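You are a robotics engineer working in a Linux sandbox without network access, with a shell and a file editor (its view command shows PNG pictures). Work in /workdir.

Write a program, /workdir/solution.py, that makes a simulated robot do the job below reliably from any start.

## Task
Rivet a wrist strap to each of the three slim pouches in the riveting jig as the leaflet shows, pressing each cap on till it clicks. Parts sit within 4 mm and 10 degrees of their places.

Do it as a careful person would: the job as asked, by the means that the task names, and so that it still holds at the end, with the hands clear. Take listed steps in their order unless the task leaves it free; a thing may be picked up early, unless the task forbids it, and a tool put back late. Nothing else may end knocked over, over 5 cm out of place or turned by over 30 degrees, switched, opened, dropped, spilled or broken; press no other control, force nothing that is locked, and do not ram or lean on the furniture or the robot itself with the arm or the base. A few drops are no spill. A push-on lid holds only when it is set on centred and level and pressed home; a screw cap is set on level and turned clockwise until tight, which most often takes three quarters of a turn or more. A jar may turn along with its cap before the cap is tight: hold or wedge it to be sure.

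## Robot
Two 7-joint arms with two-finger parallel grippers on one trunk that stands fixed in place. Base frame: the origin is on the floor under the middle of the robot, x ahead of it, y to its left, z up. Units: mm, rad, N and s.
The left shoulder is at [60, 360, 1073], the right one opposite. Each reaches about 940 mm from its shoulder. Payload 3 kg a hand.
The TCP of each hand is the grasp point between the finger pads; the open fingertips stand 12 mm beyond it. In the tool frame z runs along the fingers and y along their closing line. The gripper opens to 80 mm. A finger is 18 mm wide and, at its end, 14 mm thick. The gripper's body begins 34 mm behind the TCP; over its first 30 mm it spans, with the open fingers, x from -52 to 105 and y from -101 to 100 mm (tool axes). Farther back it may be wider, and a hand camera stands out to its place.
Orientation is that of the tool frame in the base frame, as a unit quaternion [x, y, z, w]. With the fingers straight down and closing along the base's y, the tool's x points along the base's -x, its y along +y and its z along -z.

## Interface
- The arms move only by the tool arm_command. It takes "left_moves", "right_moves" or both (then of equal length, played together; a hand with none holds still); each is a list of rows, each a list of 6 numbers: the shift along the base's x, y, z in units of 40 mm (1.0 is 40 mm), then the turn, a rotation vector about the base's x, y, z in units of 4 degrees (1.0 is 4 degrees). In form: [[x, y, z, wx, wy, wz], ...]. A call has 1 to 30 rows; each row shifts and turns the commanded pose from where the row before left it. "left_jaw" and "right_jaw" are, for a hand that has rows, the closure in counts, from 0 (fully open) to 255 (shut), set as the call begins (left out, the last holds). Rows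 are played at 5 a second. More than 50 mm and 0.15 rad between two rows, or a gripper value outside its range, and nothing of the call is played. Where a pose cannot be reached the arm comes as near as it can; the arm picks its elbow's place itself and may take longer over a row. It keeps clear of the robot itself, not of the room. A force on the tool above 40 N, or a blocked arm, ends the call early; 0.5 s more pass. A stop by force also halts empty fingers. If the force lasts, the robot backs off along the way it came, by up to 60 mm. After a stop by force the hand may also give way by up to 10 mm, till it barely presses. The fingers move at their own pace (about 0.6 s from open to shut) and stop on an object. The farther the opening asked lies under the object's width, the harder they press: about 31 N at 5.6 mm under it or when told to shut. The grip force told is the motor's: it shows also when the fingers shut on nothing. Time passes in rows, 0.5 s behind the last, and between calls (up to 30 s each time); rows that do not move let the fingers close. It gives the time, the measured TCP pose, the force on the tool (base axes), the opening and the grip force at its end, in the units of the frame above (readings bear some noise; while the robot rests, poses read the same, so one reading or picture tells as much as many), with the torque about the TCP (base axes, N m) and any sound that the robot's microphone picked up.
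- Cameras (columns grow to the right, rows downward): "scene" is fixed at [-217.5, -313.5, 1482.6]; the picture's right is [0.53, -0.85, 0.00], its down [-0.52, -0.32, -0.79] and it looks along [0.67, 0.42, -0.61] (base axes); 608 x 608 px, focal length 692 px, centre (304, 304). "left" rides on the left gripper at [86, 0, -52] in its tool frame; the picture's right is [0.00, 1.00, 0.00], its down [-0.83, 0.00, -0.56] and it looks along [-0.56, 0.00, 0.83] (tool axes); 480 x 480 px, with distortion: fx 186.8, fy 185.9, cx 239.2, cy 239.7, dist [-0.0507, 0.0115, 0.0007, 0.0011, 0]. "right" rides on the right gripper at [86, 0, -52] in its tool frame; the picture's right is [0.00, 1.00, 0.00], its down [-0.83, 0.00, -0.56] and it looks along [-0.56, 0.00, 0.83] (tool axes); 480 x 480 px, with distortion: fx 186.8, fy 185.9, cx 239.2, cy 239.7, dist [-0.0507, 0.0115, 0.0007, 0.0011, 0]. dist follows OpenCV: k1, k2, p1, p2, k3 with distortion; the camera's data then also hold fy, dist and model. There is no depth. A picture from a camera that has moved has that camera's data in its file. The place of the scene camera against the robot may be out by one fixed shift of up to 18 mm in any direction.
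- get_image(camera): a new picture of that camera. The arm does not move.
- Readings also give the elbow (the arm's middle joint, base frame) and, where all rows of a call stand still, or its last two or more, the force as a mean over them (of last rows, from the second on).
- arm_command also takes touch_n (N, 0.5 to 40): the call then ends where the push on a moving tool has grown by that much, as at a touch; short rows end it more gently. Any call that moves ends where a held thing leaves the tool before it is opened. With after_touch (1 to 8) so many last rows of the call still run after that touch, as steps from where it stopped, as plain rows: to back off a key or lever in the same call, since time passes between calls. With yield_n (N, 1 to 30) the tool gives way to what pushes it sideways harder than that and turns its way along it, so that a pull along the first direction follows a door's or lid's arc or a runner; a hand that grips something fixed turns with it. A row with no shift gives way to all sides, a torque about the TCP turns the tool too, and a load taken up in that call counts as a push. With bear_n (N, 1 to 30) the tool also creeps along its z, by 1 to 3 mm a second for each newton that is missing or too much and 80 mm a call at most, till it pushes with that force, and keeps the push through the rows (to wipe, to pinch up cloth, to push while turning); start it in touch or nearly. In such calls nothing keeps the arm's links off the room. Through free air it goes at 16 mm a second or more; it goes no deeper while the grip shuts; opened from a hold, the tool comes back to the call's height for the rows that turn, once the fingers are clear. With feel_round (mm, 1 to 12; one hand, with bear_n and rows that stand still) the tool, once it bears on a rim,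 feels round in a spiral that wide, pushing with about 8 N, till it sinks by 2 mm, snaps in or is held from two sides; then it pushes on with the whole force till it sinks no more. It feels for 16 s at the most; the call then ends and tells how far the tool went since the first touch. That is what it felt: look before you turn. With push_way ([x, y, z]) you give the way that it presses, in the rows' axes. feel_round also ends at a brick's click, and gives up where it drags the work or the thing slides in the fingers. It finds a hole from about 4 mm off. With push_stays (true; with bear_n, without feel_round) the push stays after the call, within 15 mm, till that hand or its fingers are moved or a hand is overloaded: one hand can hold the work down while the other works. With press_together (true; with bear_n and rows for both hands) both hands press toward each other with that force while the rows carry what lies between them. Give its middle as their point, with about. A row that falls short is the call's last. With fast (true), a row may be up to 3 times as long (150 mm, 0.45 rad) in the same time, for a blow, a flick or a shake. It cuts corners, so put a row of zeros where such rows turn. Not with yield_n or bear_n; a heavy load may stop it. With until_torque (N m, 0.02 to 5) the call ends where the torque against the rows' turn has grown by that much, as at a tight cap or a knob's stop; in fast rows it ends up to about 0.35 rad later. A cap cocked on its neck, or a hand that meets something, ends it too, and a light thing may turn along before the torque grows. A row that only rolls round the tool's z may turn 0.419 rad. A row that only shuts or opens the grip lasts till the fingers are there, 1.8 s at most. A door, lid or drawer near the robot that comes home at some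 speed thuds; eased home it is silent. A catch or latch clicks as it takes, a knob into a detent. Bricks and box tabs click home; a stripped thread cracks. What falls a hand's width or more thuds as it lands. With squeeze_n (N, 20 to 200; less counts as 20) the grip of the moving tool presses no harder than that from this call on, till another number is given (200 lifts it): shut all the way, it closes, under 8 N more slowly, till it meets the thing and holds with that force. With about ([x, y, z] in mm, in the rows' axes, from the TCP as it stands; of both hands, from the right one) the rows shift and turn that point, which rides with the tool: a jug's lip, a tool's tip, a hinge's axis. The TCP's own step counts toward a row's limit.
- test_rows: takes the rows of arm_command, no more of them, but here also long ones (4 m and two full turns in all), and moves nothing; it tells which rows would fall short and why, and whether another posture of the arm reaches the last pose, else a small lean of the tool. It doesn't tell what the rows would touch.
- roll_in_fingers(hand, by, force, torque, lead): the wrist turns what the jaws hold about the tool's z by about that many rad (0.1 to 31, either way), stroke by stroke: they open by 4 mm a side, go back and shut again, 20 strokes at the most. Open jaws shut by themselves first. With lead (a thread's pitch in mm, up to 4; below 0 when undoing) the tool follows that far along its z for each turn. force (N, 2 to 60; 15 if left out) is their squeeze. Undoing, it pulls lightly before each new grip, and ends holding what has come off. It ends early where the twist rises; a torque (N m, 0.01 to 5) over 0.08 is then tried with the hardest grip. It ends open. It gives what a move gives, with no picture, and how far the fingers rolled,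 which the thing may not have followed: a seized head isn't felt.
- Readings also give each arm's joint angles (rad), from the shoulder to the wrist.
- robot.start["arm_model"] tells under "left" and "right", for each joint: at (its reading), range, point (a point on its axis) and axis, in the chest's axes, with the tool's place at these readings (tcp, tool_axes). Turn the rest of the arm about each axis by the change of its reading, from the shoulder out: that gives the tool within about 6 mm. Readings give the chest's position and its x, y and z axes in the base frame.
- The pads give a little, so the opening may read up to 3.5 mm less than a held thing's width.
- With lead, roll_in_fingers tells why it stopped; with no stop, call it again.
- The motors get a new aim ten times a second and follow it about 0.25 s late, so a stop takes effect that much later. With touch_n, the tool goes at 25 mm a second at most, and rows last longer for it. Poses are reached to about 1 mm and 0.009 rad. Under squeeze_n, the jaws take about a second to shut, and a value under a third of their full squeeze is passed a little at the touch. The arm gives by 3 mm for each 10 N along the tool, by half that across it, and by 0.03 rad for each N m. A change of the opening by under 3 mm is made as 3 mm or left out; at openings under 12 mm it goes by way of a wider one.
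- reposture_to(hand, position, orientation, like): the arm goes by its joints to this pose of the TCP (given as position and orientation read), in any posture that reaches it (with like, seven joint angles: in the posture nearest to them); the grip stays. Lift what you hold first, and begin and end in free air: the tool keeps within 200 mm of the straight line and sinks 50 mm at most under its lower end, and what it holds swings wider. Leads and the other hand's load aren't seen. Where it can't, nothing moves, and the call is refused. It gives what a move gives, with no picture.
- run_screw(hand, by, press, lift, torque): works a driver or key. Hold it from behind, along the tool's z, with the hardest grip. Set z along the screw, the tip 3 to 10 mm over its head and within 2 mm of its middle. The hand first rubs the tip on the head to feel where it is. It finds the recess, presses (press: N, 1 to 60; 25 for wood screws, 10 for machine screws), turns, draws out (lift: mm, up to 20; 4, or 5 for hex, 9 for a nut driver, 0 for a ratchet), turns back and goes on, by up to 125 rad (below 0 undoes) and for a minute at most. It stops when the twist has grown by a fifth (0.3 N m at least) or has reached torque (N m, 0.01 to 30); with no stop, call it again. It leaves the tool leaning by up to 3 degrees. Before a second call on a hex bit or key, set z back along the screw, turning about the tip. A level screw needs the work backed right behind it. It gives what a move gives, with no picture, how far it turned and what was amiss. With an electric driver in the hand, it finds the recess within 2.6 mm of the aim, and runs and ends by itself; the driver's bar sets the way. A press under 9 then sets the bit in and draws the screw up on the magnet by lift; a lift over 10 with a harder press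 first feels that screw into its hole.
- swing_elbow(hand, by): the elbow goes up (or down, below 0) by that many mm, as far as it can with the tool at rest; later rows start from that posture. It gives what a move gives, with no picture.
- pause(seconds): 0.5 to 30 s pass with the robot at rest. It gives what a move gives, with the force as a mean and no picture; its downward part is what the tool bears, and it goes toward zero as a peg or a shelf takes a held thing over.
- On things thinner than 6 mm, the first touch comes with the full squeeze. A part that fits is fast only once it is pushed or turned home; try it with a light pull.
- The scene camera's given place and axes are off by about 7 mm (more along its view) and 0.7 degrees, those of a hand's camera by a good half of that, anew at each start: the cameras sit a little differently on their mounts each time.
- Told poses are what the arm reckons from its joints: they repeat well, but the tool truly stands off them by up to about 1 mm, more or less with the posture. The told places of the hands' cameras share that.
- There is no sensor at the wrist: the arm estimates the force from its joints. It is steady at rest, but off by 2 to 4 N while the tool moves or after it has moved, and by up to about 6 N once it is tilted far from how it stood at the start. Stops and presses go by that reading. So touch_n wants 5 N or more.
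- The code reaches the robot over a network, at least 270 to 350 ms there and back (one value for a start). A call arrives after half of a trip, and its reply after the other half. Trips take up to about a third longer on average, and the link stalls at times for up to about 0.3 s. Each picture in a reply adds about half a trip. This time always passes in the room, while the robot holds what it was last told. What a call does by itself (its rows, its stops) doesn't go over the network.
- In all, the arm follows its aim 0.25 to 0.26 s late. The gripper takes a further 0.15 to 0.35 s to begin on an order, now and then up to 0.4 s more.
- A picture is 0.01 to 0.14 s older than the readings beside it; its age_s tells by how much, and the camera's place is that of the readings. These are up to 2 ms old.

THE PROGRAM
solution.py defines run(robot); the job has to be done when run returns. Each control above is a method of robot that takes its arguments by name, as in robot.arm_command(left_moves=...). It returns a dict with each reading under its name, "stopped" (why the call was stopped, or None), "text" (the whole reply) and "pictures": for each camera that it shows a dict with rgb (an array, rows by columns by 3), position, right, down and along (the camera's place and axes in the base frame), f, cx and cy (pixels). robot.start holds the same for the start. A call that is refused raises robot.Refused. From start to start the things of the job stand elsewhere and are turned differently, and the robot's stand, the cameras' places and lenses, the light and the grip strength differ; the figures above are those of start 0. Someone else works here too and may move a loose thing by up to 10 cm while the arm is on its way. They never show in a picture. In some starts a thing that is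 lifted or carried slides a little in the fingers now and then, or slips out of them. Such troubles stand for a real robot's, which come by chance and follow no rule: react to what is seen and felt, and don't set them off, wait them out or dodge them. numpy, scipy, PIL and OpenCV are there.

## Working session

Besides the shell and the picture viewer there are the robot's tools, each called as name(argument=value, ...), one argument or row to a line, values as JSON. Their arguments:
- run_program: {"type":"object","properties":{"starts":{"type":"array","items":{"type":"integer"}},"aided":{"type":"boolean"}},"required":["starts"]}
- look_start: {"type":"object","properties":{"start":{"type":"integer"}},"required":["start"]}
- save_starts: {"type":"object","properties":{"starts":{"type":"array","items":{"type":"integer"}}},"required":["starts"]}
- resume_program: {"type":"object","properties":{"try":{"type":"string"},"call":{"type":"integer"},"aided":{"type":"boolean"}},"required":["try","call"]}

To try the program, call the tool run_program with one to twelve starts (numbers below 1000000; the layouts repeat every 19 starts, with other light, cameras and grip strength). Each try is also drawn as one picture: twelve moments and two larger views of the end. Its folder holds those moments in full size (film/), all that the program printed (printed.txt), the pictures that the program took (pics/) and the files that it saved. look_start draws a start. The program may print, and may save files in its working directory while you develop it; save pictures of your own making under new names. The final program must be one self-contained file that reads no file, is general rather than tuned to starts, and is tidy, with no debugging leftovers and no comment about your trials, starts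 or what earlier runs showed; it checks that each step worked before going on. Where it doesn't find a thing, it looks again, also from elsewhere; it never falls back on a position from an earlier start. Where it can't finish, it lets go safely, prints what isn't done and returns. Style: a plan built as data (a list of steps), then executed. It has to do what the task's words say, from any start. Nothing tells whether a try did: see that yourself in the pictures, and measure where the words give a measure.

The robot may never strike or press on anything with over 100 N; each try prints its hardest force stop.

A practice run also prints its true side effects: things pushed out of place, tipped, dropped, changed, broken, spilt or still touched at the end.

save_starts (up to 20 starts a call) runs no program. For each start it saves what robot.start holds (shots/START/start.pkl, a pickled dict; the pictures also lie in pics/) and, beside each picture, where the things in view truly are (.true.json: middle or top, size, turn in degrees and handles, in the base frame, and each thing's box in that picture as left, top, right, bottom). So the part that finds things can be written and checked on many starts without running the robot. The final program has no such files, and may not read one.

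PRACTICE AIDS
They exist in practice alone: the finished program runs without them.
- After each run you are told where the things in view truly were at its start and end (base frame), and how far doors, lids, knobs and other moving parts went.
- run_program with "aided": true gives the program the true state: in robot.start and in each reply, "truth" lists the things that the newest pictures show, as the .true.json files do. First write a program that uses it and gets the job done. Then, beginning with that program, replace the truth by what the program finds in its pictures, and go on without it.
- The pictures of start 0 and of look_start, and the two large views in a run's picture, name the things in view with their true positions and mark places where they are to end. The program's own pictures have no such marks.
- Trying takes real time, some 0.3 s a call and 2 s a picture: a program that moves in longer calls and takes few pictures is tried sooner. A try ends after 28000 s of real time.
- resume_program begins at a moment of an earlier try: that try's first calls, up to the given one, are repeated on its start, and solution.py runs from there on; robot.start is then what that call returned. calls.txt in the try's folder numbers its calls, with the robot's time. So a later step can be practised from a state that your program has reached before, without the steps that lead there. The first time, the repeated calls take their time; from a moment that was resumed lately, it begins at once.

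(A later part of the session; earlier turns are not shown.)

View /workdir/tmp/s0.png

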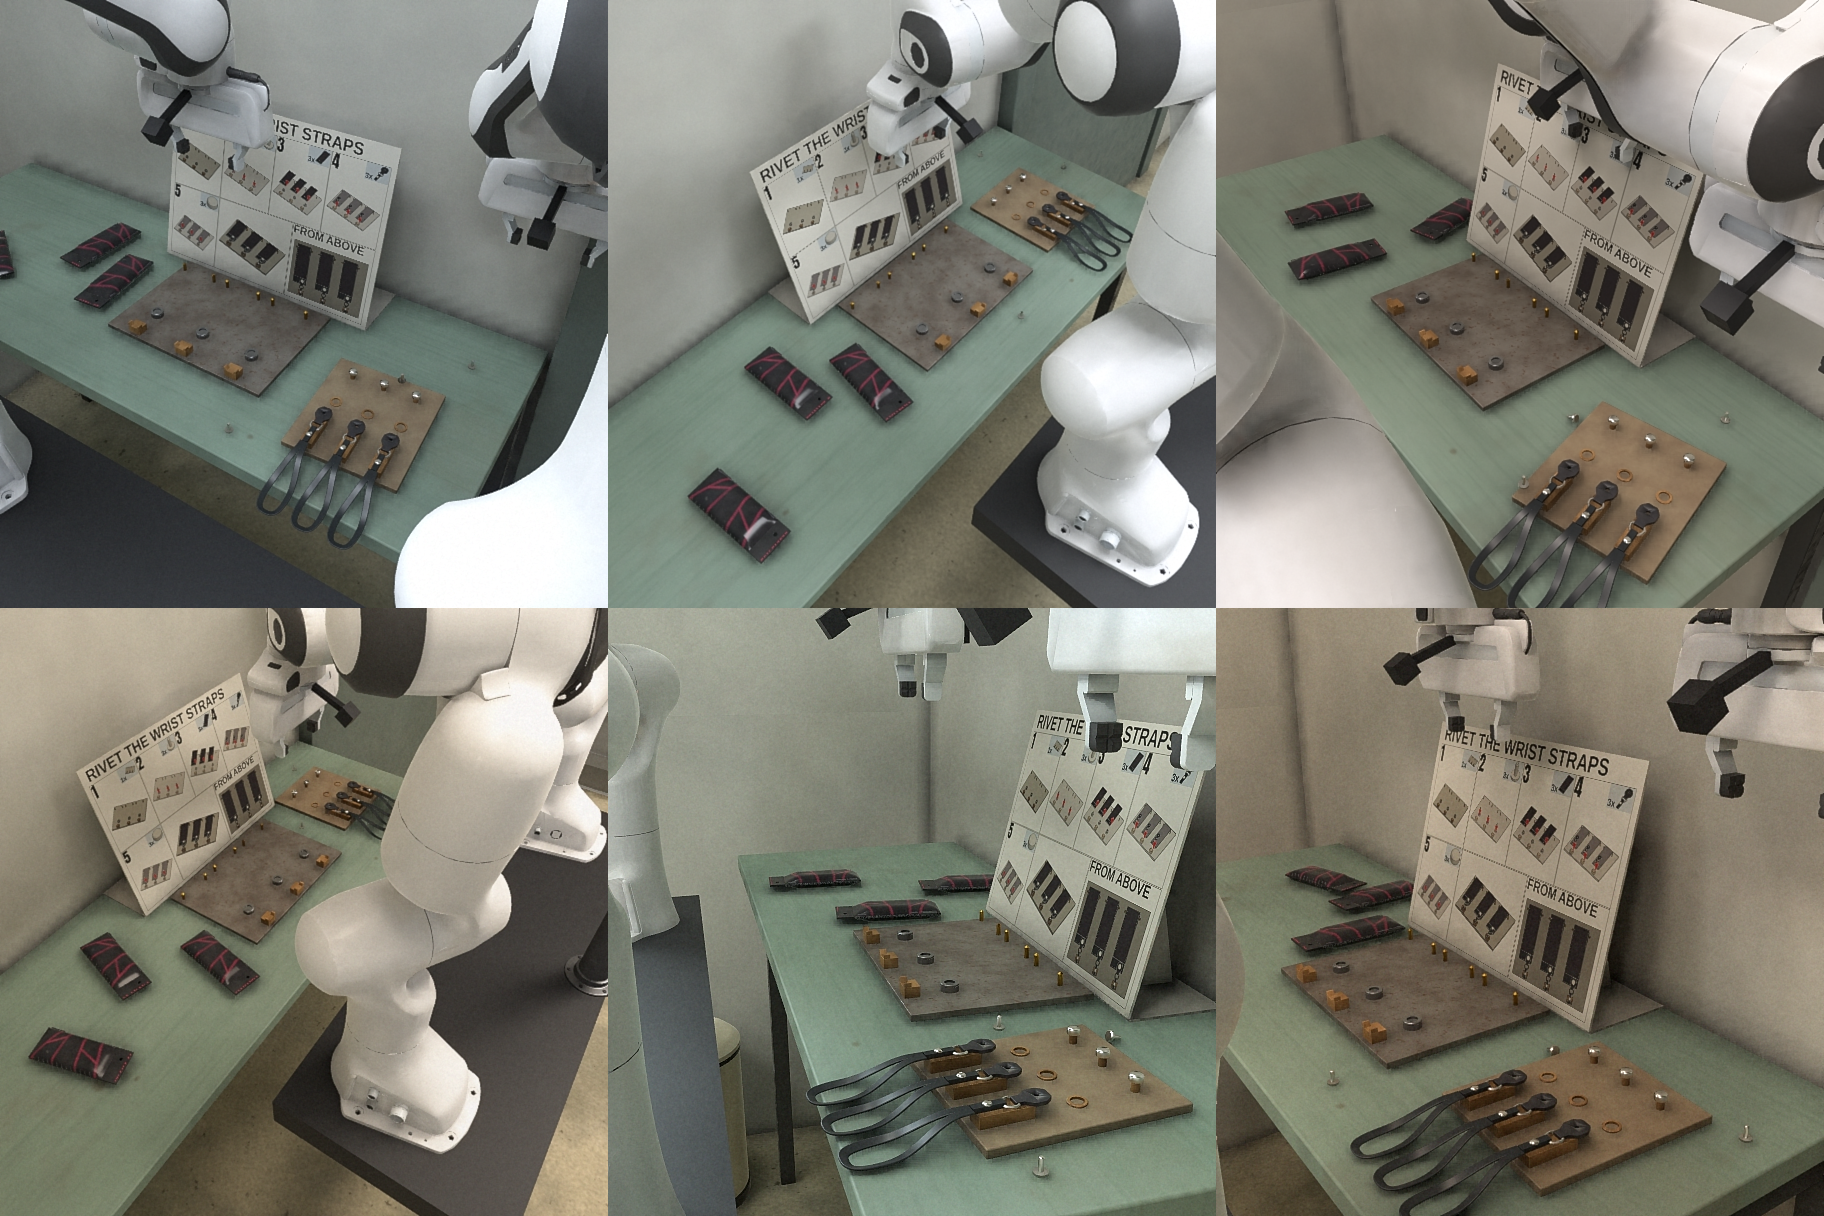

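View /workdir/tmp/s1.png

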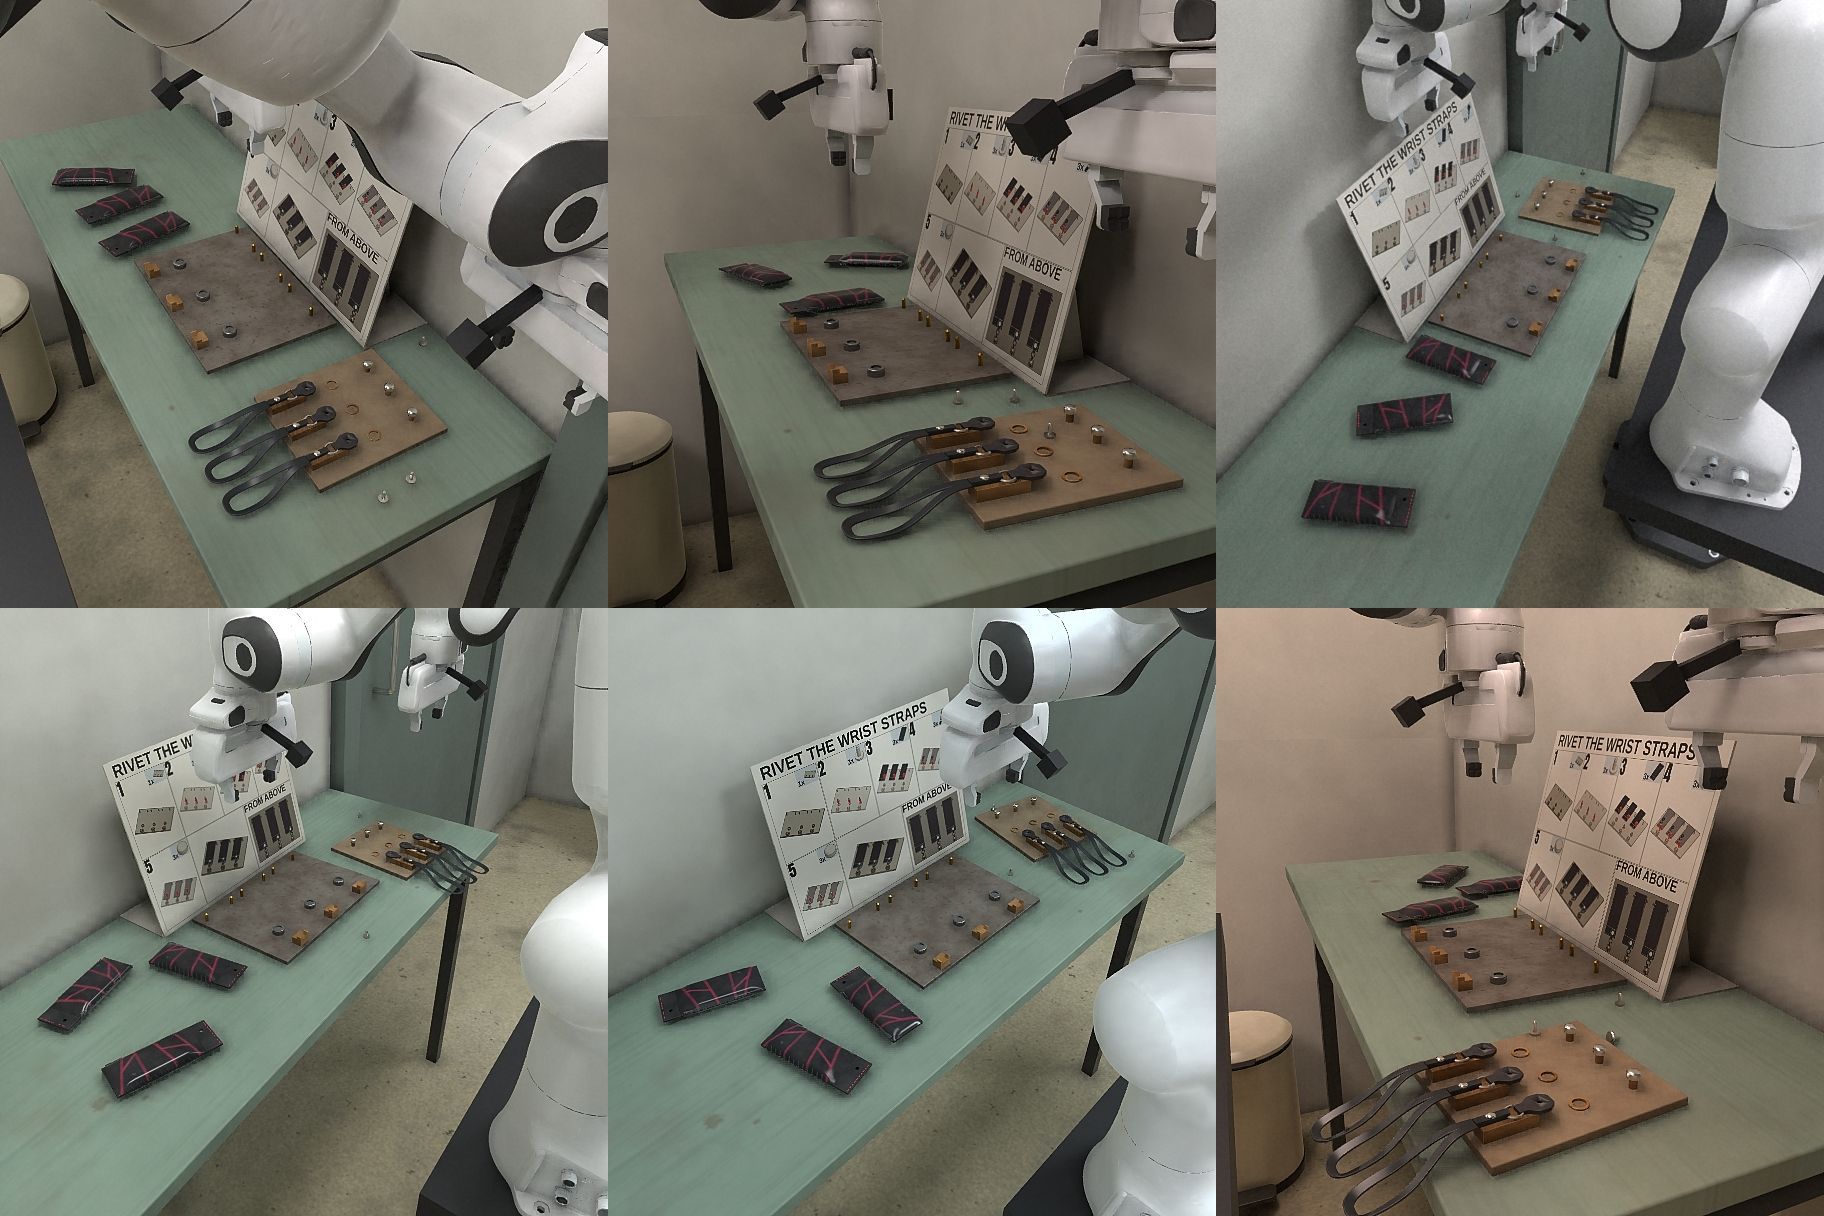

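View /workdir/tmp/s2.png

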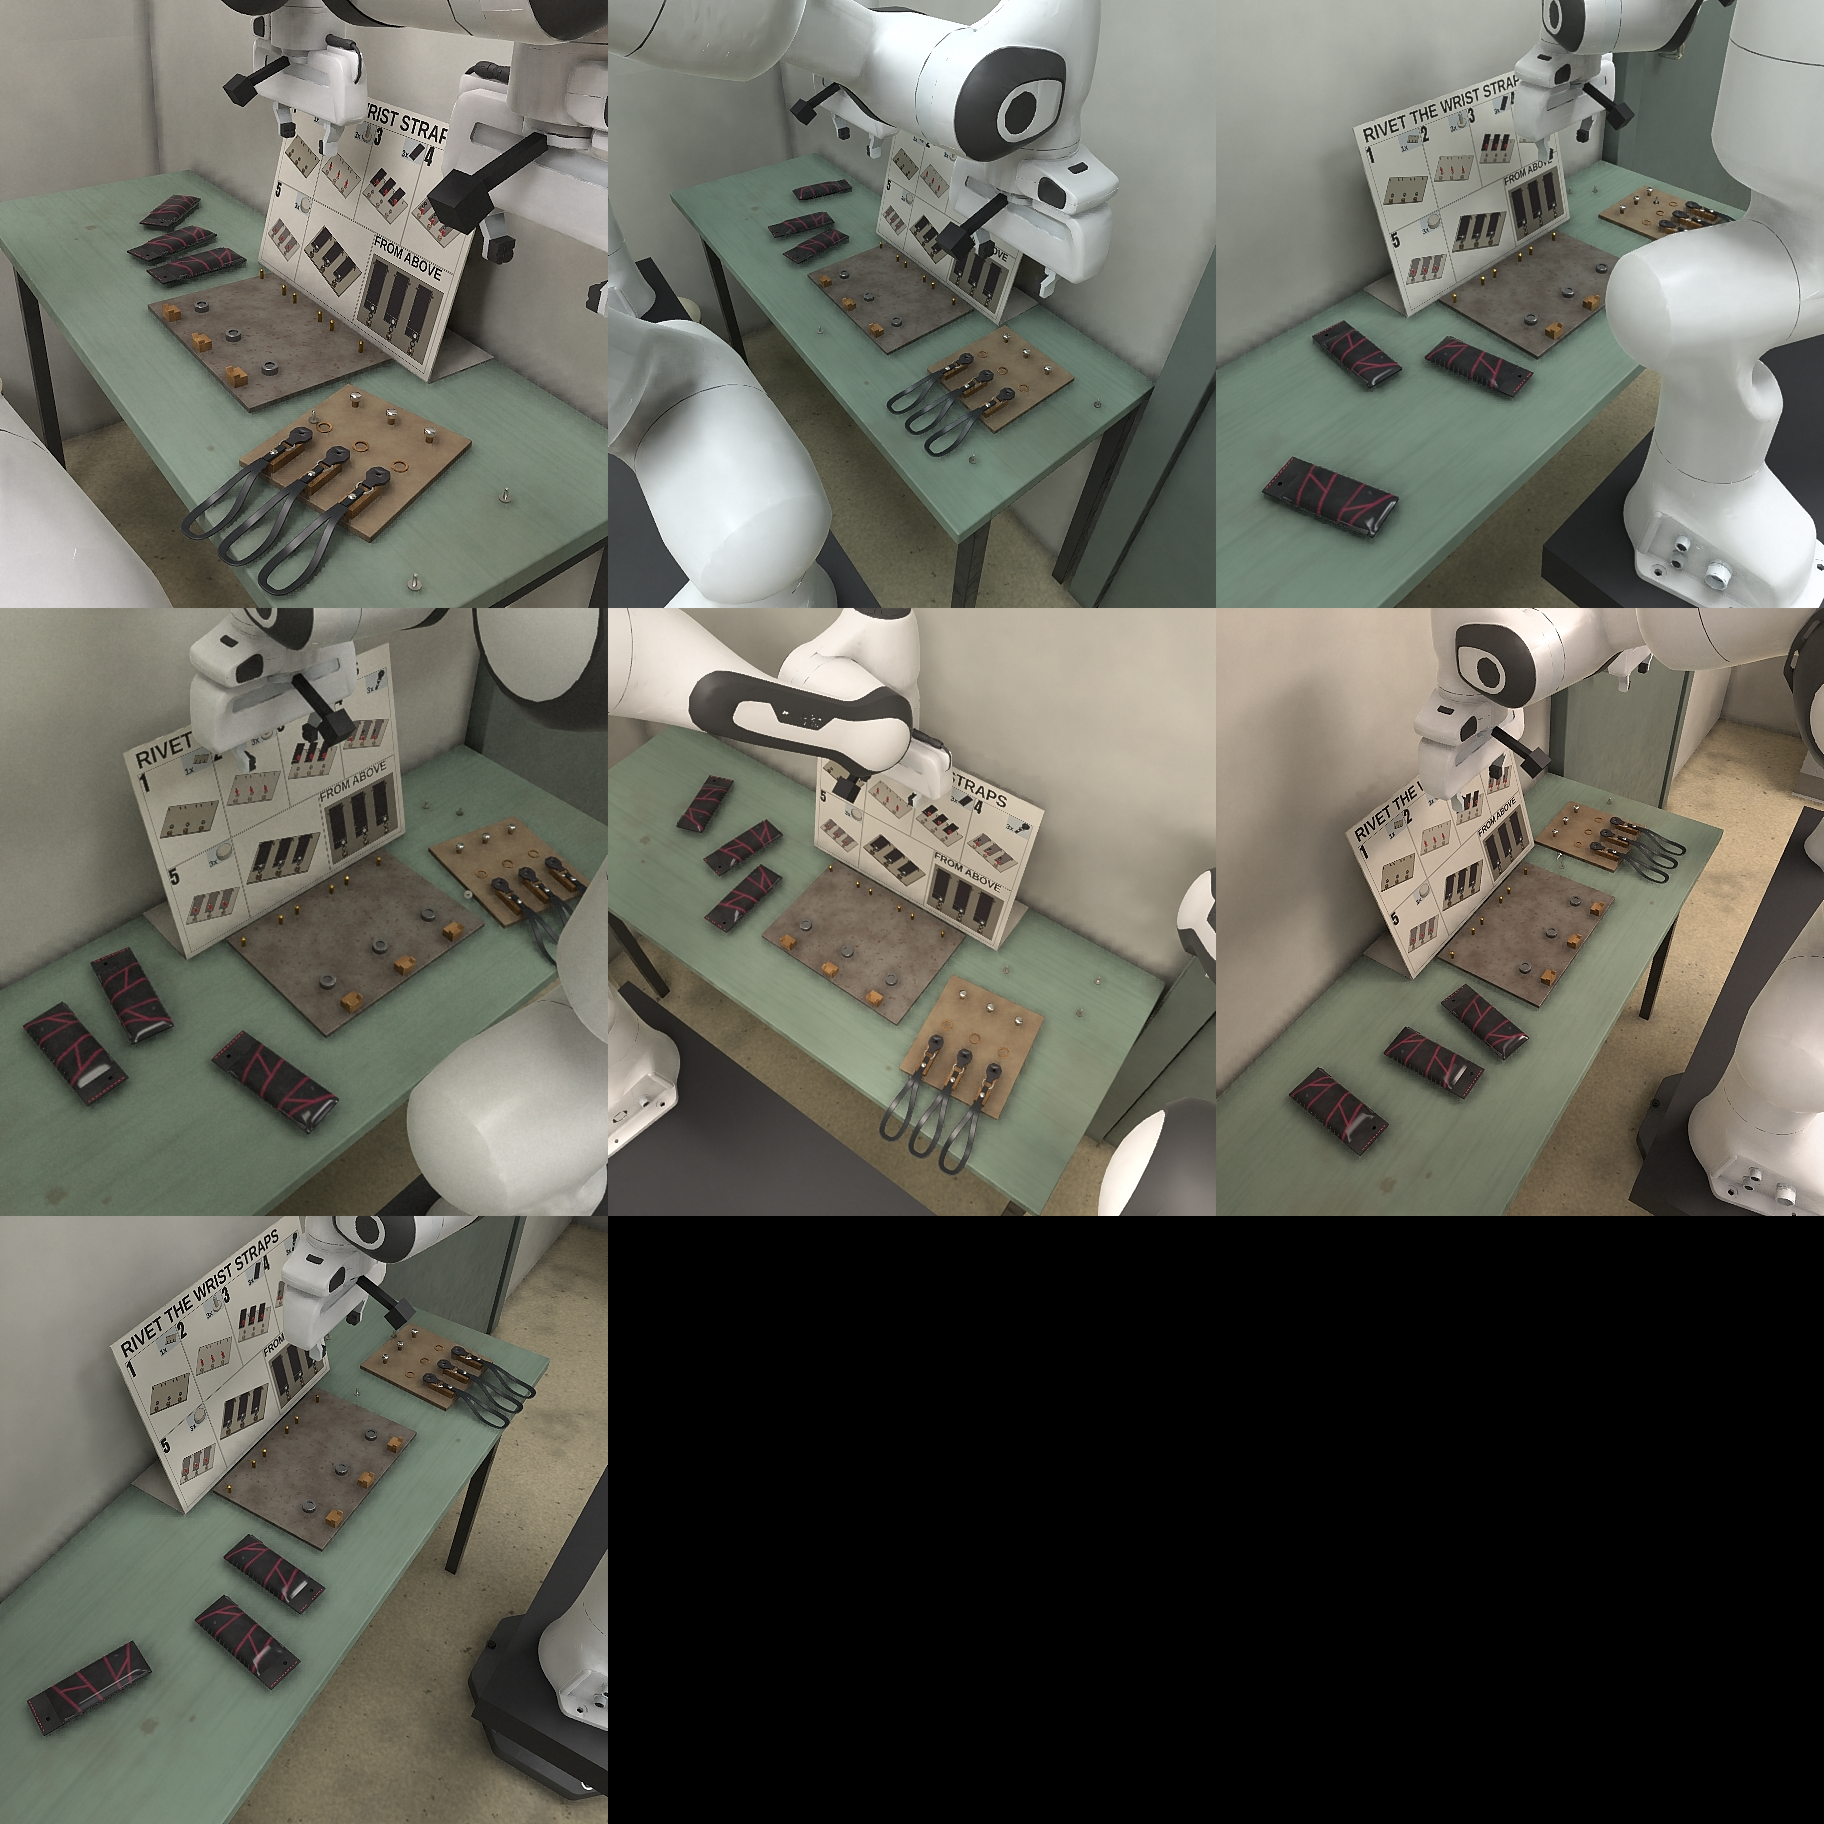

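```bash
mkdir -p /workdir/dev && cd /workdir && cat > dev/base.py <<'E'
import math, pickle, time
import numpy as np
from scipy.spatial.transform import Rotation as Rot

DOWN = np.array([[-1., 0, 0], [0, 1, 0], [0, 0, -1]])
def orient(yaw=0., tilt=0.):
    return Rot.from_euler('z', yaw, degrees=True).as_matrix() @ DOWN @ Rot.from_euler('y', tilt, degrees=True).as_matrix()

class X:
    def __init__(s, robot):
        s.r = robot; s.last = robot.start; s.log = []; s.keep('start', robot.start)
    def keep(s, tag, rep):
        d = {k: v for k, v in rep.items()}
        d['tag'] = tag
        s.log.append(d)
    def pose(s, h):
        return np.array(s.last[h + '_position'], float), Rot.from_quat(s.last[h + '_orientation']).as_matrix()
    def rows(s, h, p, R, step=35., turn=0.12):
        p0, R0 = s.pose(h)
        d = np.array(p, float) - p0
        w = Rot.from_matrix(R @ R0.T).as_rotvec() if R is not None else np.zeros(3)
        n = max(1, math.ceil(np.linalg.norm(d) / step), math.ceil(np.linalg.norm(w) / turn))
        return [list(d / n / 40) + list(np.degrees(w) / n / 4)] * n
    def cmd(s, tag, **kw):
        t = time.time()
        s.last = s.r.arm_command(**kw)
        s.keep(tag, s.last)
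        h = 'left' if 'left_moves' in kw else 'right'
        L = s.last
        print(len(s.log)-1, tag, 't', L['time_s'], L[h+'_position'], L[h+'_orientation'], 'F', L[h+'_force'], 'w', L[h+'_gripper_width'], L[h+'_grip_force'], L['stopped'], list(L['pictures']), {k:v for k,v in L.items() if 'sound' in k})
        return L
    def go(s, h, p, R=None, jaw=None, tag='', step=35., still=1, **kw):
        rows = s.rows(h, p, R, step) + [[0.] * 6] * still
        while rows:
            k = dict(kw); k[h + '_moves'] = [[float(v) for v in r] for r in rows[:30]]
            if jaw is not None: k[h + '_jaw'] = jaw
            L = s.cmd(tag, **k); rows = rows[30:]
        return L
    def pic(s, cam, tag=''):
        L = s.r.get_image(camera=cam); s.keep(tag, L); print(len(s.log)-1, 'pic', tag); return L
    def save(s):
        pickle.dump(s.log, open('log.pkl', 'wb'))
E
cat > dev/e1.py <<'E'
def run(robot):
    x = X(robot)
    try:
        print([a for a in dir(robot) if not a.startswith('_')])
        L = x.go('left', [466, 262, 900], orient(0), tag='jig high')
        print(L['text']); print(L.keys())
        x.go('left', [466, 262, 800], orient(0), tag='jig low')
        x.go('left', [410, 262, 785], orient(0), tag='anvil')
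        x.go('left', [410, 262, 785], orient(0), jaw=255, still=4, tag='shut')
        x.go('left', [410, 262, 785], orient(0), jaw=200, still=4, tag='half')
        x.go('left', [410, 262, 800], orient(90), jaw=0, tag='anvil 90')
        x.go('left', [440, 490, 800], orient(0), tag='pouch')
        x.go('left', [440, 490, 785], orient(90), tag='pouch 90')
        x.go('left', [440, 490, 950], orient(0), tag='up')
        x.go('right', [500, -35, 900], orient(0), tag='board high')
        x.go('right', [520, -35, 790], orient(0), tag='caps')
        x.go('right', [400, -41, 790], orient(0), tag='tabs')
        x.go('right', [360, -41, 790], orient(-90), tag='tabs side')
        x.go('right', [300, 116, 790], orient(0), tag='post')
        x.go('right', [289, 116, 770], orient(0), tag='post')
        L = x.pic('scene'); print(L['text']); print(L.keys())
    finally:
        x.save()
E
cat dev/base.py dev/e1.py > solution.py
```

```text
(no output)
```

run_program(
  starts=[0],
  aided=true,
)

```text
start 0: the program ran to its end; ended at 40 s after 16 calls; force stops 0; side effects: none; picture: runs/002_start0/film.png
truly, at the start (base frame, mm): rivet post middle [289.0, 116.0, 747.0], turned -100.0 degrees; slim pouch middle [453.0, 487.0, 751.0], turned -175.0 degrees; short strap tab middle [346.0, 9.0, 763.0], turned -176.0 degrees; rivet post middle [592.0, -124.0, 747.0], turned 124.0 degrees; slim pouch middle [522.0, 589.0, 751.0], turned 176.0 degrees; short strap tab middle [350.0, -41.0, 763.0], turned -176.0 degrees; rivet post middle [498.0, -48.0, 756.0], turned -77.0 degrees; slim pouch middle [391.0, 734.0, 751.0], turned 57.0 degrees; short strap tab middle [353.0, -91.0, 763.0], turned -176.0 degrees; rivet cap middle [465.0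, 17.0, 763.0], turned -86.0 degrees; rivet cap middle [468.0, -33.0, 763.0], turned -86.0 degrees; rivet cap middle [471.0, -83.0, 763.0], turned -86.0 degrees; strap leaflet middle [634.0, 265.0, 888.0], turned -90.0 degrees; riveting jig middle [465.0, 265.0, 754.0], turned -90.0 degrees; rivet board middle [406.0, -37.0, 751.0], turned -86.0 degrees; short wrist strap middle [264.0, -97.0, 750.0]
truly, at the end (base frame, mm): rivet post middle [289.0, 116.0, 747.0], turned -100.0 degrees; slim pouch middle [453.0, 487.0, 751.0], turned -175.0 degrees; short strap tab middle [346.0, 9.0, 763.0], turned -176.0 degrees; rivet post middle [592.0, -124.0, 747.0], turned 124.0 degrees; slim pouch middle [522.0, 589.0, 751.0], turned 176.0 degrees; short strap tab middle [350.0, -41.0, 763.0], turned -176.0 degrees; rivet post middle [498.0, -48.0, 756.0], turned -77.0 degrees; slim pouch middle [391.0, 734.0, 751.0], turned 57.0 degrees; short strap tab middle [353.0, -91.0, 763.0], turned -176.0 degrees; rivet cap middle [465.0, 17.0, 763.0], turned -86.0 degrees; rivet cap middle [468.0, -33.0, 763.0], turned -86.0 degrees; rivet cap middle [471.0, -83.0, 763.0], turned -86.0 degrees; short wrist strap middle [258.0, 3.0, 749.0]; short wrist strap middle [261.0, -47.0, 749.0]; rivet board middle [406.0, -37.0, 751.0], turned -86.0 degrees; short wrist strap middle [264.0, -97.0, 750.0]
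69, 0.021, 0.541, 0.223]
left_elbow: [119.0, 342.0, 1394.0]
right_position: [584.9, -190.1, 995.3]
right_orientation: [0.0, 1.0, 0.0, 0.001]
right_force: [0.2, -0.2, 0.9]
right_moment: [0.06, -0.04, -0.06]
right_gripper_width: 80.1
right_grip_force: 0.0
right_joint angles: [0.215, 0.099, 0.099, 2.152, -0.012, 0.89, 0.323]
right_elbow: [169.1, -328.0, 1378.9]
left joints allow a turn about the tool's z of: [3.84, -1.745]
chest position: [0.1, -0.1, 1072.9]
chest axes: [[1.0, -0.0001, 0.0], [0.0001, 1.0, 0.0], [0.0, 0.0, 1.0]]
dict_keys(['stopped', 'text', 'time_s', 'left_position', 'left_orientation', 'left_force', 'left_moment', 'left_gripper_width', 'left_grip_force', 'left_joint angles', 'left_elbow', 'right_position', 'right_orientation', 'right_force', 'right_moment', 'right_gripper_width', 'right_grip_force', 'right_joint angles', 'right_elbow', "left joints allow a turn about the tool's z of", 'chest position', 'chest axes', 'truth', 'pictures'])
2 jig low t 3.6 [466.6, 262.4, 800.2] [0.0, 1.0, 0.0, 0.0] F [-0.7, -0.3, 0.6] w 80.1 0.0 None [] {}
3 anvil t 5.0 [409.7, 262.1, 785.4] [-0.001, 1.0, 0.0, 0.0] F [1.8, -0.2, 0.8] w 80.1 0.1 None [] {}
4 shut t 6.9 [409.8, 262.2, 784.2] [0.0, 1.0, 0.0, 0.0] F [0.9, 0.0, 0.6] w 0.0 21.9 None [] {}
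5 half t 9.2 [410.4, 261.3, 785.2] [0.0, 1.0, 0.0, 0.0] F [0.5, 0.1, 0.2] w 16.9 0.1 None [] {}
6 anvil 90 t 13.0 [410.0, 261.9, 800.4] [0.707, -0.707, -0.001, 0.001] F [0.4, -1.0, 0.6] w 80.1 0.0 None [] {}
7 pouch t 16.9 [439.3, 489.8, 800.8] [0.001, 1.0, -0.002, -0.001] F [0.8, -0.6, 1.5] w 80.1 0.0 None [] {}
8 pouch 90 t 20.7 [440.2, 489.7, 784.8] [0.708, -0.706, -0.001, 0.0] F [1.3, -0.3, 2.2] w 80.1 0.0 None [] {}
9 up t 24.6 [439.3, 489.3, 950.6] [0.003, 1.0, 0.001, 0.0] F [0.8, 0.0, 0.7] w 80.1 0.1 None [] {}
10 board high t 26.9 [500.2, -34.3, 899.4] [0.0, 1.0, 0.0, 0.001] F [-0.3, -2.0, 1.0] w 80.1 0.0 None [] {}
11 caps t 28.7 [520.1, -35.3, 790.0] [0.0, 1.0, 0.0, 0.0] F [-0.4, -2.5, 1.2] w 80.1 0.0 None [] {}
12 tabs t 30.6 [400.5, -41.3, 791.0] [0.0, 1.0, 0.0, 0.001] F [0.6, -0.3, -0.5] w 80.1 0.0 None [] {}
13 tabs side t 34.4 [359.8, -41.2, 788.9] [0.708, 0.706, 0.002, -0.004] F [0.8, -1.9, -1.0] w 80.1 0.0 None [] {}
14 post t 38.3 [299.6, 115.7, 790.3] [-0.002, 1.0, -0.001, 0.002] F [0.3, -0.7, 1.1] w 80.1 0.0 None [] {}
15 post t 39.5 [288.3, 116.1, 769.9] [0.003, 1.0, 0.004, 0.0] F [-1.5, -1.3, -0.1] w 80.1 0.0 None [] {}
16 pic 
taken
dict_keys(['stopped', 'text', 'taken', 'truth', 'pictures'])
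```

```bash
cd /workdir; ls -R runs | head -40; head -c 2500 runs/002_start0/printed.txt; cat runs/002_start0/calls.txt | head -5
python3 - <<'E'
import re
s=open('/workdir/dev/e1.py').read()
s=s.replace("def run(robot):\n    x = X(robot)","def run(robot):\n    x = X(robot)\n    go0 = x.go\n    def go(h, *a, **k):\n        L = go0(h, *a, **k); x.pic(h, k.get('tag')); return L\n    x.go = go")
open('/workdir/dev/e1.py','w').write(s)
s=open('/workdir/dev/base.py').read()
s=s.replace("L = s.r.get_image(camera=cam); s.keep(tag, L)","L = s.r.get_image(camera=cam); s.keep(tag, {**s.last, **L})")
open('/workdir/dev/base.py','w').write(s)
E
cat dev/base.py dev/e1.py > solution.py
```

```text
runs:
002_start0

runs/002_start0:
calls.txt
film
film.png
log.pkl
pics
printed.txt
solution.py

runs/002_start0/film:
00_0s.png
01_5s.png
02_5s.png
03_13s.png
04_21s.png
05_27s.png
06_27s.png
07_34s.png
08_40s.png
09_40s.png
10_40s.png
11_40s.png

runs/002_start0/pics:
000_left.json
000_left.png
000_right.json
000_right.png
000_scene.json
000_scene.png
022_scene.json
022_scene.png
['Refused', 'start']
1 jig high t 1.9 [465.7, 261.5, 899.9] [0.0, 1.0, 0.0, 0.0] F [1.4, -1.3, 2.1] w 80.1 0.0 None [] {}
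time_s: 1.9
left_position: [465.7, 261.5, 899.9]
left_orientation: [0.0, 1.0, 0.0, 0.0]
left_force: [1.4, -1.3, 2.1]
left_moment: [0.27, 0.25, 0.03]
left_gripper_width: 80.1
left_grip_force: 0.0
left_joint angles: [0.082, -0.068, 0.161, 2.669, 0.021, 0.541, 0.223]
left_elbow: [119.0, 342.0, 1394.0]
right_position: [584.9, -190.1, 995.3]
right_orientation: [0.0, 1.0, 0.0, 0.001]
right_force: [0.2, -0.2, 0.9]
right_moment: [0.06, -0.04, -0.06]
right_gripper_width: 80.1
right_grip_force: 0.0
right_joint angles: [0.215, 0.099, 0.099, 2.152, -0.012, 0.89, 0.323]
right_elbow: [169.1, -328.0, 1378.9]
left joints allow a turn about the tool's z of: [3.84, -1.745]
chest position: [0.1, -0.1, 1072.9]
chest axes: [[1.0, -0.0001, 0.0], [0.0001, 1.0, 0.0], [0.0, 0.0, 1.0]]
dict_keys(['stopped', 'text', 'time_s', 'left_position', 'left_orientation', 'left_force', 'left_moment', 'left_gripper_width', 'left_grip_force', 'left_joint angles', 'left_elbow', 'right_position', 'right_orientation', 'right_force', 'right_moment', 'right_gripper_width', 'right_grip_force', 'right_joint angles', 'right_elbow', "left joints allow a turn about the tool's z of", 'chest position', 'chest axes', 'truth', 'pictures'])
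2 jig low t 3.6 [466.6, 262.4, 800.2] [0.0, 1.0, 0.0, 0.0] F [-0.7, -0.3, 0.6] w 80.1 0.0 None [] {}
3 anvil t 5.0 [409.7, 262.1, 785.4] [-0.001, 1.0, 0.0, 0.0] F [1.8, -0.2, 0.8] w 80.1 0.1 None [] {}
4 shut t 6.9 [409.8, 262.2, 784.2] [0.0, 1.0, 0.0, 0.0] F [0.9, 0.0, 0.6] w 0.0 21.9 None [] {}
5 half t 9.2 [410.4, 261.3, 785.2] [0.0, 1.0, 0.0, 0.0] F [0.5, 0.1, 0.2] w 16.9 0.1 None [] {}
6 anvil 90 t 13.0 [410.0, 261.9, 800.4] [0.707, -0.707, -0.001, 0.001] F [0.4, -1.0, 0.6] w 80.1 0.0 None [] {}
7 pouch t 16.9 [439.3, 489.8, 800.8] [0.001, 1.0, -0.002, -0.001] F [0.8, -0.6, 1.5] w 80.1 0.0 None [] {}
8 pouch 90 t 20.7 [440.2, 489.7, 784.8] [0.708, -0.706, -0.001, 0.0] F [1.3, -0.3, 2.2] w 80.1 0.0 None [] {}
9 up t 24.6 [439.3, 489.3, 950.6] [0.003, 1.0, 0.001, 0.0] F [0.8, 0.0, 0.7] w 80.1 0.1 None [] {}
10 board high t 26.9 [500.2, -34.3, 899.4] [0.0, 1.0, 0.0, 0.001] F [-0.3, -2.0, 1.0] w 80.1 0.0 None [] {}
11 caps t 28.7 [520.1, -35.3, 790.0] [0.0, 1.0, 0.0, 0.0] F [-0.4, -2.5, 1.2] w 80.1 0.0 None [] {}
12 tabs t 30.6 [400.5, -41.3, 791.0] [0.0, 1.0, 0.0, 0.001] F [0.6, -0.3, -0.5] w 80.1 0.0 None [] {}
13 tabs side t 34.4 [359.8, -41.2, 788.1 1.9 s arm_command
2 3.6 s arm_command
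3 5.0 s arm_command
4 6.9 s arm_command
5 9.2 s arm_command
```

run_program(
  starts=[0],
  aided=true,
)

```text
start 0: the program ran to its end; ended at 48 s after 31 calls; force stops 0; side effects: none; picture: runs/003_start0/film.png
truly, at the start (base frame, mm): rivet post middle [289.0, 116.0, 747.0], turned -100.0 degrees; slim pouch middle [453.0, 487.0, 751.0], turned -175.0 degrees; short strap tab middle [346.0, 9.0, 763.0], turned -176.0 degrees; rivet post middle [592.0, -124.0, 747.0], turned 124.0 degrees; slim pouch middle [522.0, 589.0, 751.0], turned 176.0 degrees; short strap tab middle [350.0, -41.0, 763.0], turned -176.0 degrees; rivet post middle [498.0, -48.0, 756.0], turned -77.0 degrees; slim pouch middle [391.0, 734.0, 751.0], turned 57.0 degrees; short strap tab middle [353.0, -91.0, 763.0], turned -176.0 degrees; rivet cap middle [465.0, 17.0, 763.0], turned -86.0 degrees; rivet cap middle [468.0, -33.0, 763.0], turned -86.0 degrees; rivet cap middle [471.0, -83.0, 763.0], turned -86.0 degrees; strap leaflet middle [634.0, 265.0, 888.0], turned -90.0 degrees; riveting jig middle [465.0, 265.0, 754.0], turned -90.0 degrees; rivet board middle [406.0, -37.0, 751.0], turned -86.0 degrees; short wrist strap middle [264.0, -97.0, 750.0]
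truly, at the end (base frame, mm): rivet post middle [371.0, 73.0, 747.0], turned -102.0 degrees; slim pouch middle [453.0, 487.0, 751.0], turned -175.0 degrees; short strap tab middle [346.0, 9.0, 763.0], turned -176.0 degrees; slim pouch middle [522.0, 589.0, 751.0], turned 176.0 degrees; short strap tab middle [350.0, -41.0, 763.0], turned -176.0 degrees; rivet post middle [498.0, -48.0, 756.0], turned -77.0 degrees; slim pouch middle [391.0, 734.0, 751.0], turned 57.0 degrees; short strap tab middle [353.0, -91.0, 763.0], turned -176.0 degrees; rivet cap middle [465.0, 17.0, 763.0], turned -86.0 degrees; rivet cap middle [468.0, -33.0, 763.0], turned -86.0 degrees; rivet cap middle [471.0, -83.0, 763.0], turned -86.0 degrees; short wrist strap middle [258.0, 3.0, 749.0]; short wrist strap middle [261.0, -47.0, 749.0]; rivet board middle [406.0, -37.0, 751.0], turned -86.0 degrees; short wrist strap middle [264.0, -97.0, 750.0]; riveting jig middle [465.0, 265.0, 754.0], turned -90.0 degrees
4, -0.06]
right_gripper_width: 80.1
right_grip_force: 0.0
right_joint angles: [0.215, 0.099, 0.099, 2.152, -0.012, 0.89, 0.323]
right_elbow: [169.1, -328.0, 1378.9]
left joints allow a turn about the tool's z of: [3.84, -1.745]
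chest position: [0.1, -0.1, 1072.9]
chest axes: [[1.0, -0.0001, 0.0], [0.0001, 1.0, 0.0], [0.0, 0.0, 1.0]]
dict_keys(['stopped', 'text', 'time_s', 'left_position', 'left_orientation', 'left_force', 'left_moment', 'left_gripper_width', 'left_grip_force', 'left_joint angles', 'left_elbow', 'right_position', 'right_orientation', 'right_force', 'right_moment', 'right_gripper_width', 'right_grip_force', 'right_joint angles', 'right_elbow', "left joints allow a turn about the tool's z of", 'chest position', 'chest axes', 'truth', 'pictures'])
3 jig low t 4.1 [466.6, 262.6, 800.3] [0.0, 1.0, 0.0, 0.0] F [0.4, -0.7, 1.2] w 80.1 0.0 None [] {}
4 pic jig low
5 anvil t 6.1 [409.6, 261.4, 785.2] [-0.001, 1.0, 0.0, 0.0] F [0.6, 1.2, 0.8] w 80.1 0.1 None [] {}
6 pic anvil
7 shut t 8.5 [410.0, 262.8, 785.0] [0.0, 1.0, 0.0, 0.0] F [0.5, 0.9, 0.5] w 0.0 22.2 None [] {}
8 pic shut
9 half t 11.3 [410.5, 261.9, 785.0] [0.0, 1.0, 0.0, 0.0] F [0.0, 0.1, 0.7] w 16.9 0.1 None [] {}
10 pic half
11 anvil 90 t 15.7 [410.1, 261.8, 799.7] [0.708, -0.706, -0.001, 0.001] F [0.1, 0.5, 1.1] w 80.1 0.1 None [] {}
12 pic anvil 90
13 pouch t 20.1 [439.6, 489.8, 799.7] [0.002, 1.0, -0.002, 0.0] F [-1.3, -0.6, 0.8] w 80.1 0.0 None [] {}
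14 pic pouch
15 pouch 90 t 24.5 [439.9, 490.4, 784.9] [0.707, -0.707, 0.001, -0.001] F [-0.3, -0.3, 1.8] w 80.1 0.0 None [] {}
16 pic pouch 90
17 up t 28.9 [439.4, 490.0, 950.1] [0.001, 1.0, 0.002, -0.001] F [-0.2, -1.2, -0.6] w 80.1 0.0 None [] {}
18 pic up
19 board high t 31.7 [500.1, -35.2, 899.1] [0.0, 1.0, 0.0, 0.001] F [0.4, -0.5, 0.7] w 80.1 0.0 None [] {}
20 pic board high
21 caps t 34.0 [520.5, -35.1, 790.2] [0.0, 1.0, 0.0, 0.0] F [0.1, -0.4, -0.7] w 80.1 0.0 None [] {}
22 pic caps
23 tabs t 36.4 [400.0, -41.0, 790.0] [0.0, 1.0, 0.0, 0.001] F [-0.8, -2.4, 0.9] w 80.1 0.1 None [] {}
24 pic tabs
25 tabs side t 40.8 [359.1, -41.2, 789.8] [0.707, 0.707, 0.002, -0.003] F [-0.2, 0.0, -0.8] w 80.1 0.1 None [] {}
26 pic tabs side
27 post t 45.2 [300.7, 116.0, 790.0] [-0.002, 1.0, -0.001, 0.001] F [1.1, -1.0, 1.7] w 80.1 0.0 None [] {}
28 pic post
29 post t 47.0 [288.5, 115.4, 769.7] [0.003, 1.0, 0.003, -0.001] F [1.2, -1.8, 1.0] w 80.1 0.0 None [] {}
30 pic post
31 pic 
taken
dict_keys(['stopped', 'text', 'taken', 'truth', 'pictures'])
```

```bash
cd /workdir; cat > dev/view.py <<'E'
import pickle, sys, numpy as np
from PIL import Image, ImageDraw
def load(run): 
    import glob
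    return pickle.load(open(glob.glob(f'/workdir/runs/{run:03d}_*/log.pkl')[0],'rb'))
def pic(L,i):
    return list(L[i]['pictures'].values())[0]
def sheet(ims, cols, out, labels=None):
    ims=[Image.fromarray(i) if isinstance(i,np.ndarray) else i for i in ims]
    w=max(i.size[0] for i in ims); h=max(i.size[1] for i in ims)
    W=Image.new('RGB',(w*cols,h*((len(ims)+cols-1)//cols)))
    d=ImageDraw.Draw(W)
    for k,i in enumerate(ims):
        W.paste(i,((k%cols)*w,(k//cols)*h))
        if labels: d.text(((k%cols)*w+3,(k//cols)*h+3),str(labels[k]),fill=(255,255,0))
    W.save('/workdir/tmp/'+out)
def crop(rgb,box,s,gain=1.):
    im=Image.fromarray(np.clip(rgb*gain,0,255).astype(np.uint8)).crop(box)
    return im.resize((int(im.size[0]*s),int(im.size[1]*s)),Image.BICUBIC)
E
cd dev; python3 -c "
from view import *
L=load(3)
ids=[2,4,6,8,10,12,14,16,20,22,24,26]
sheet([crop(pic(L,i)['rgb'],(0,0,480,400),1.0) for i in ids],4,'a.png',[L[i]['tag'] for i in ids])
"
```

```text
(no output)
```

View /workdir/tmp/a.png

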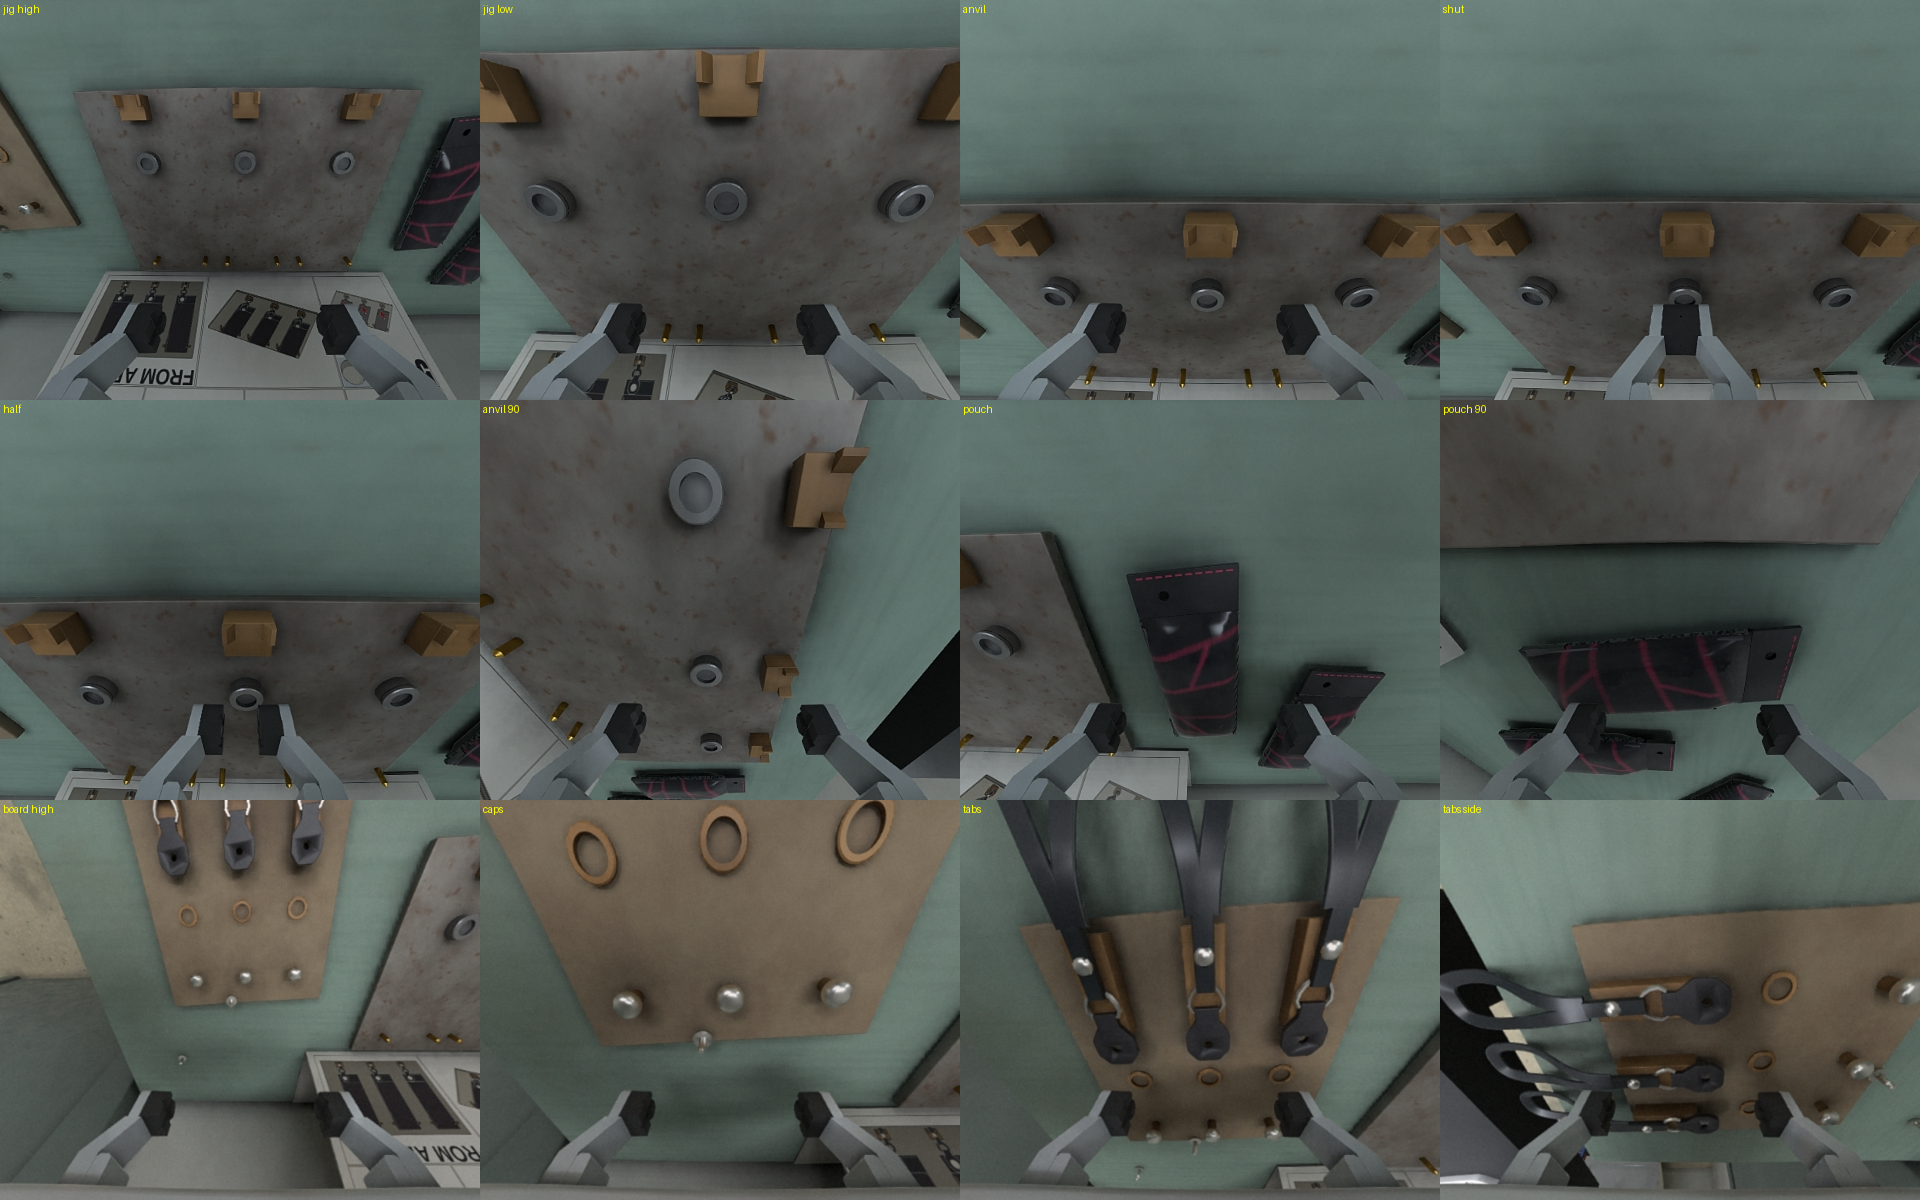

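```bash
cd /workdir/dev; python3 -c "
from view import *
L=load(3)
g=lambda i:pic(L,i)['rgb']
sheet([crop(g(6),(195,195,315,315),5,1.6),crop(g(12),(170,30,290,150),5,1.6),crop(g(10),(185,265,305,385),5,2.0),crop(g(14),(160,145,280,265),5,2.5),crop(g(24),(180,130,320,270),4.28,1.8),crop(g(26),(140,140,300,300),3.75,1.8),crop(g(22),(195,160,295,260),6,1.5),crop(g(26),(370,160,480,330),3.5,1.5),crop(g(16),(260,200,380,320),5,2.5)],3,'a.png')
"
```

```text
(no output)
```

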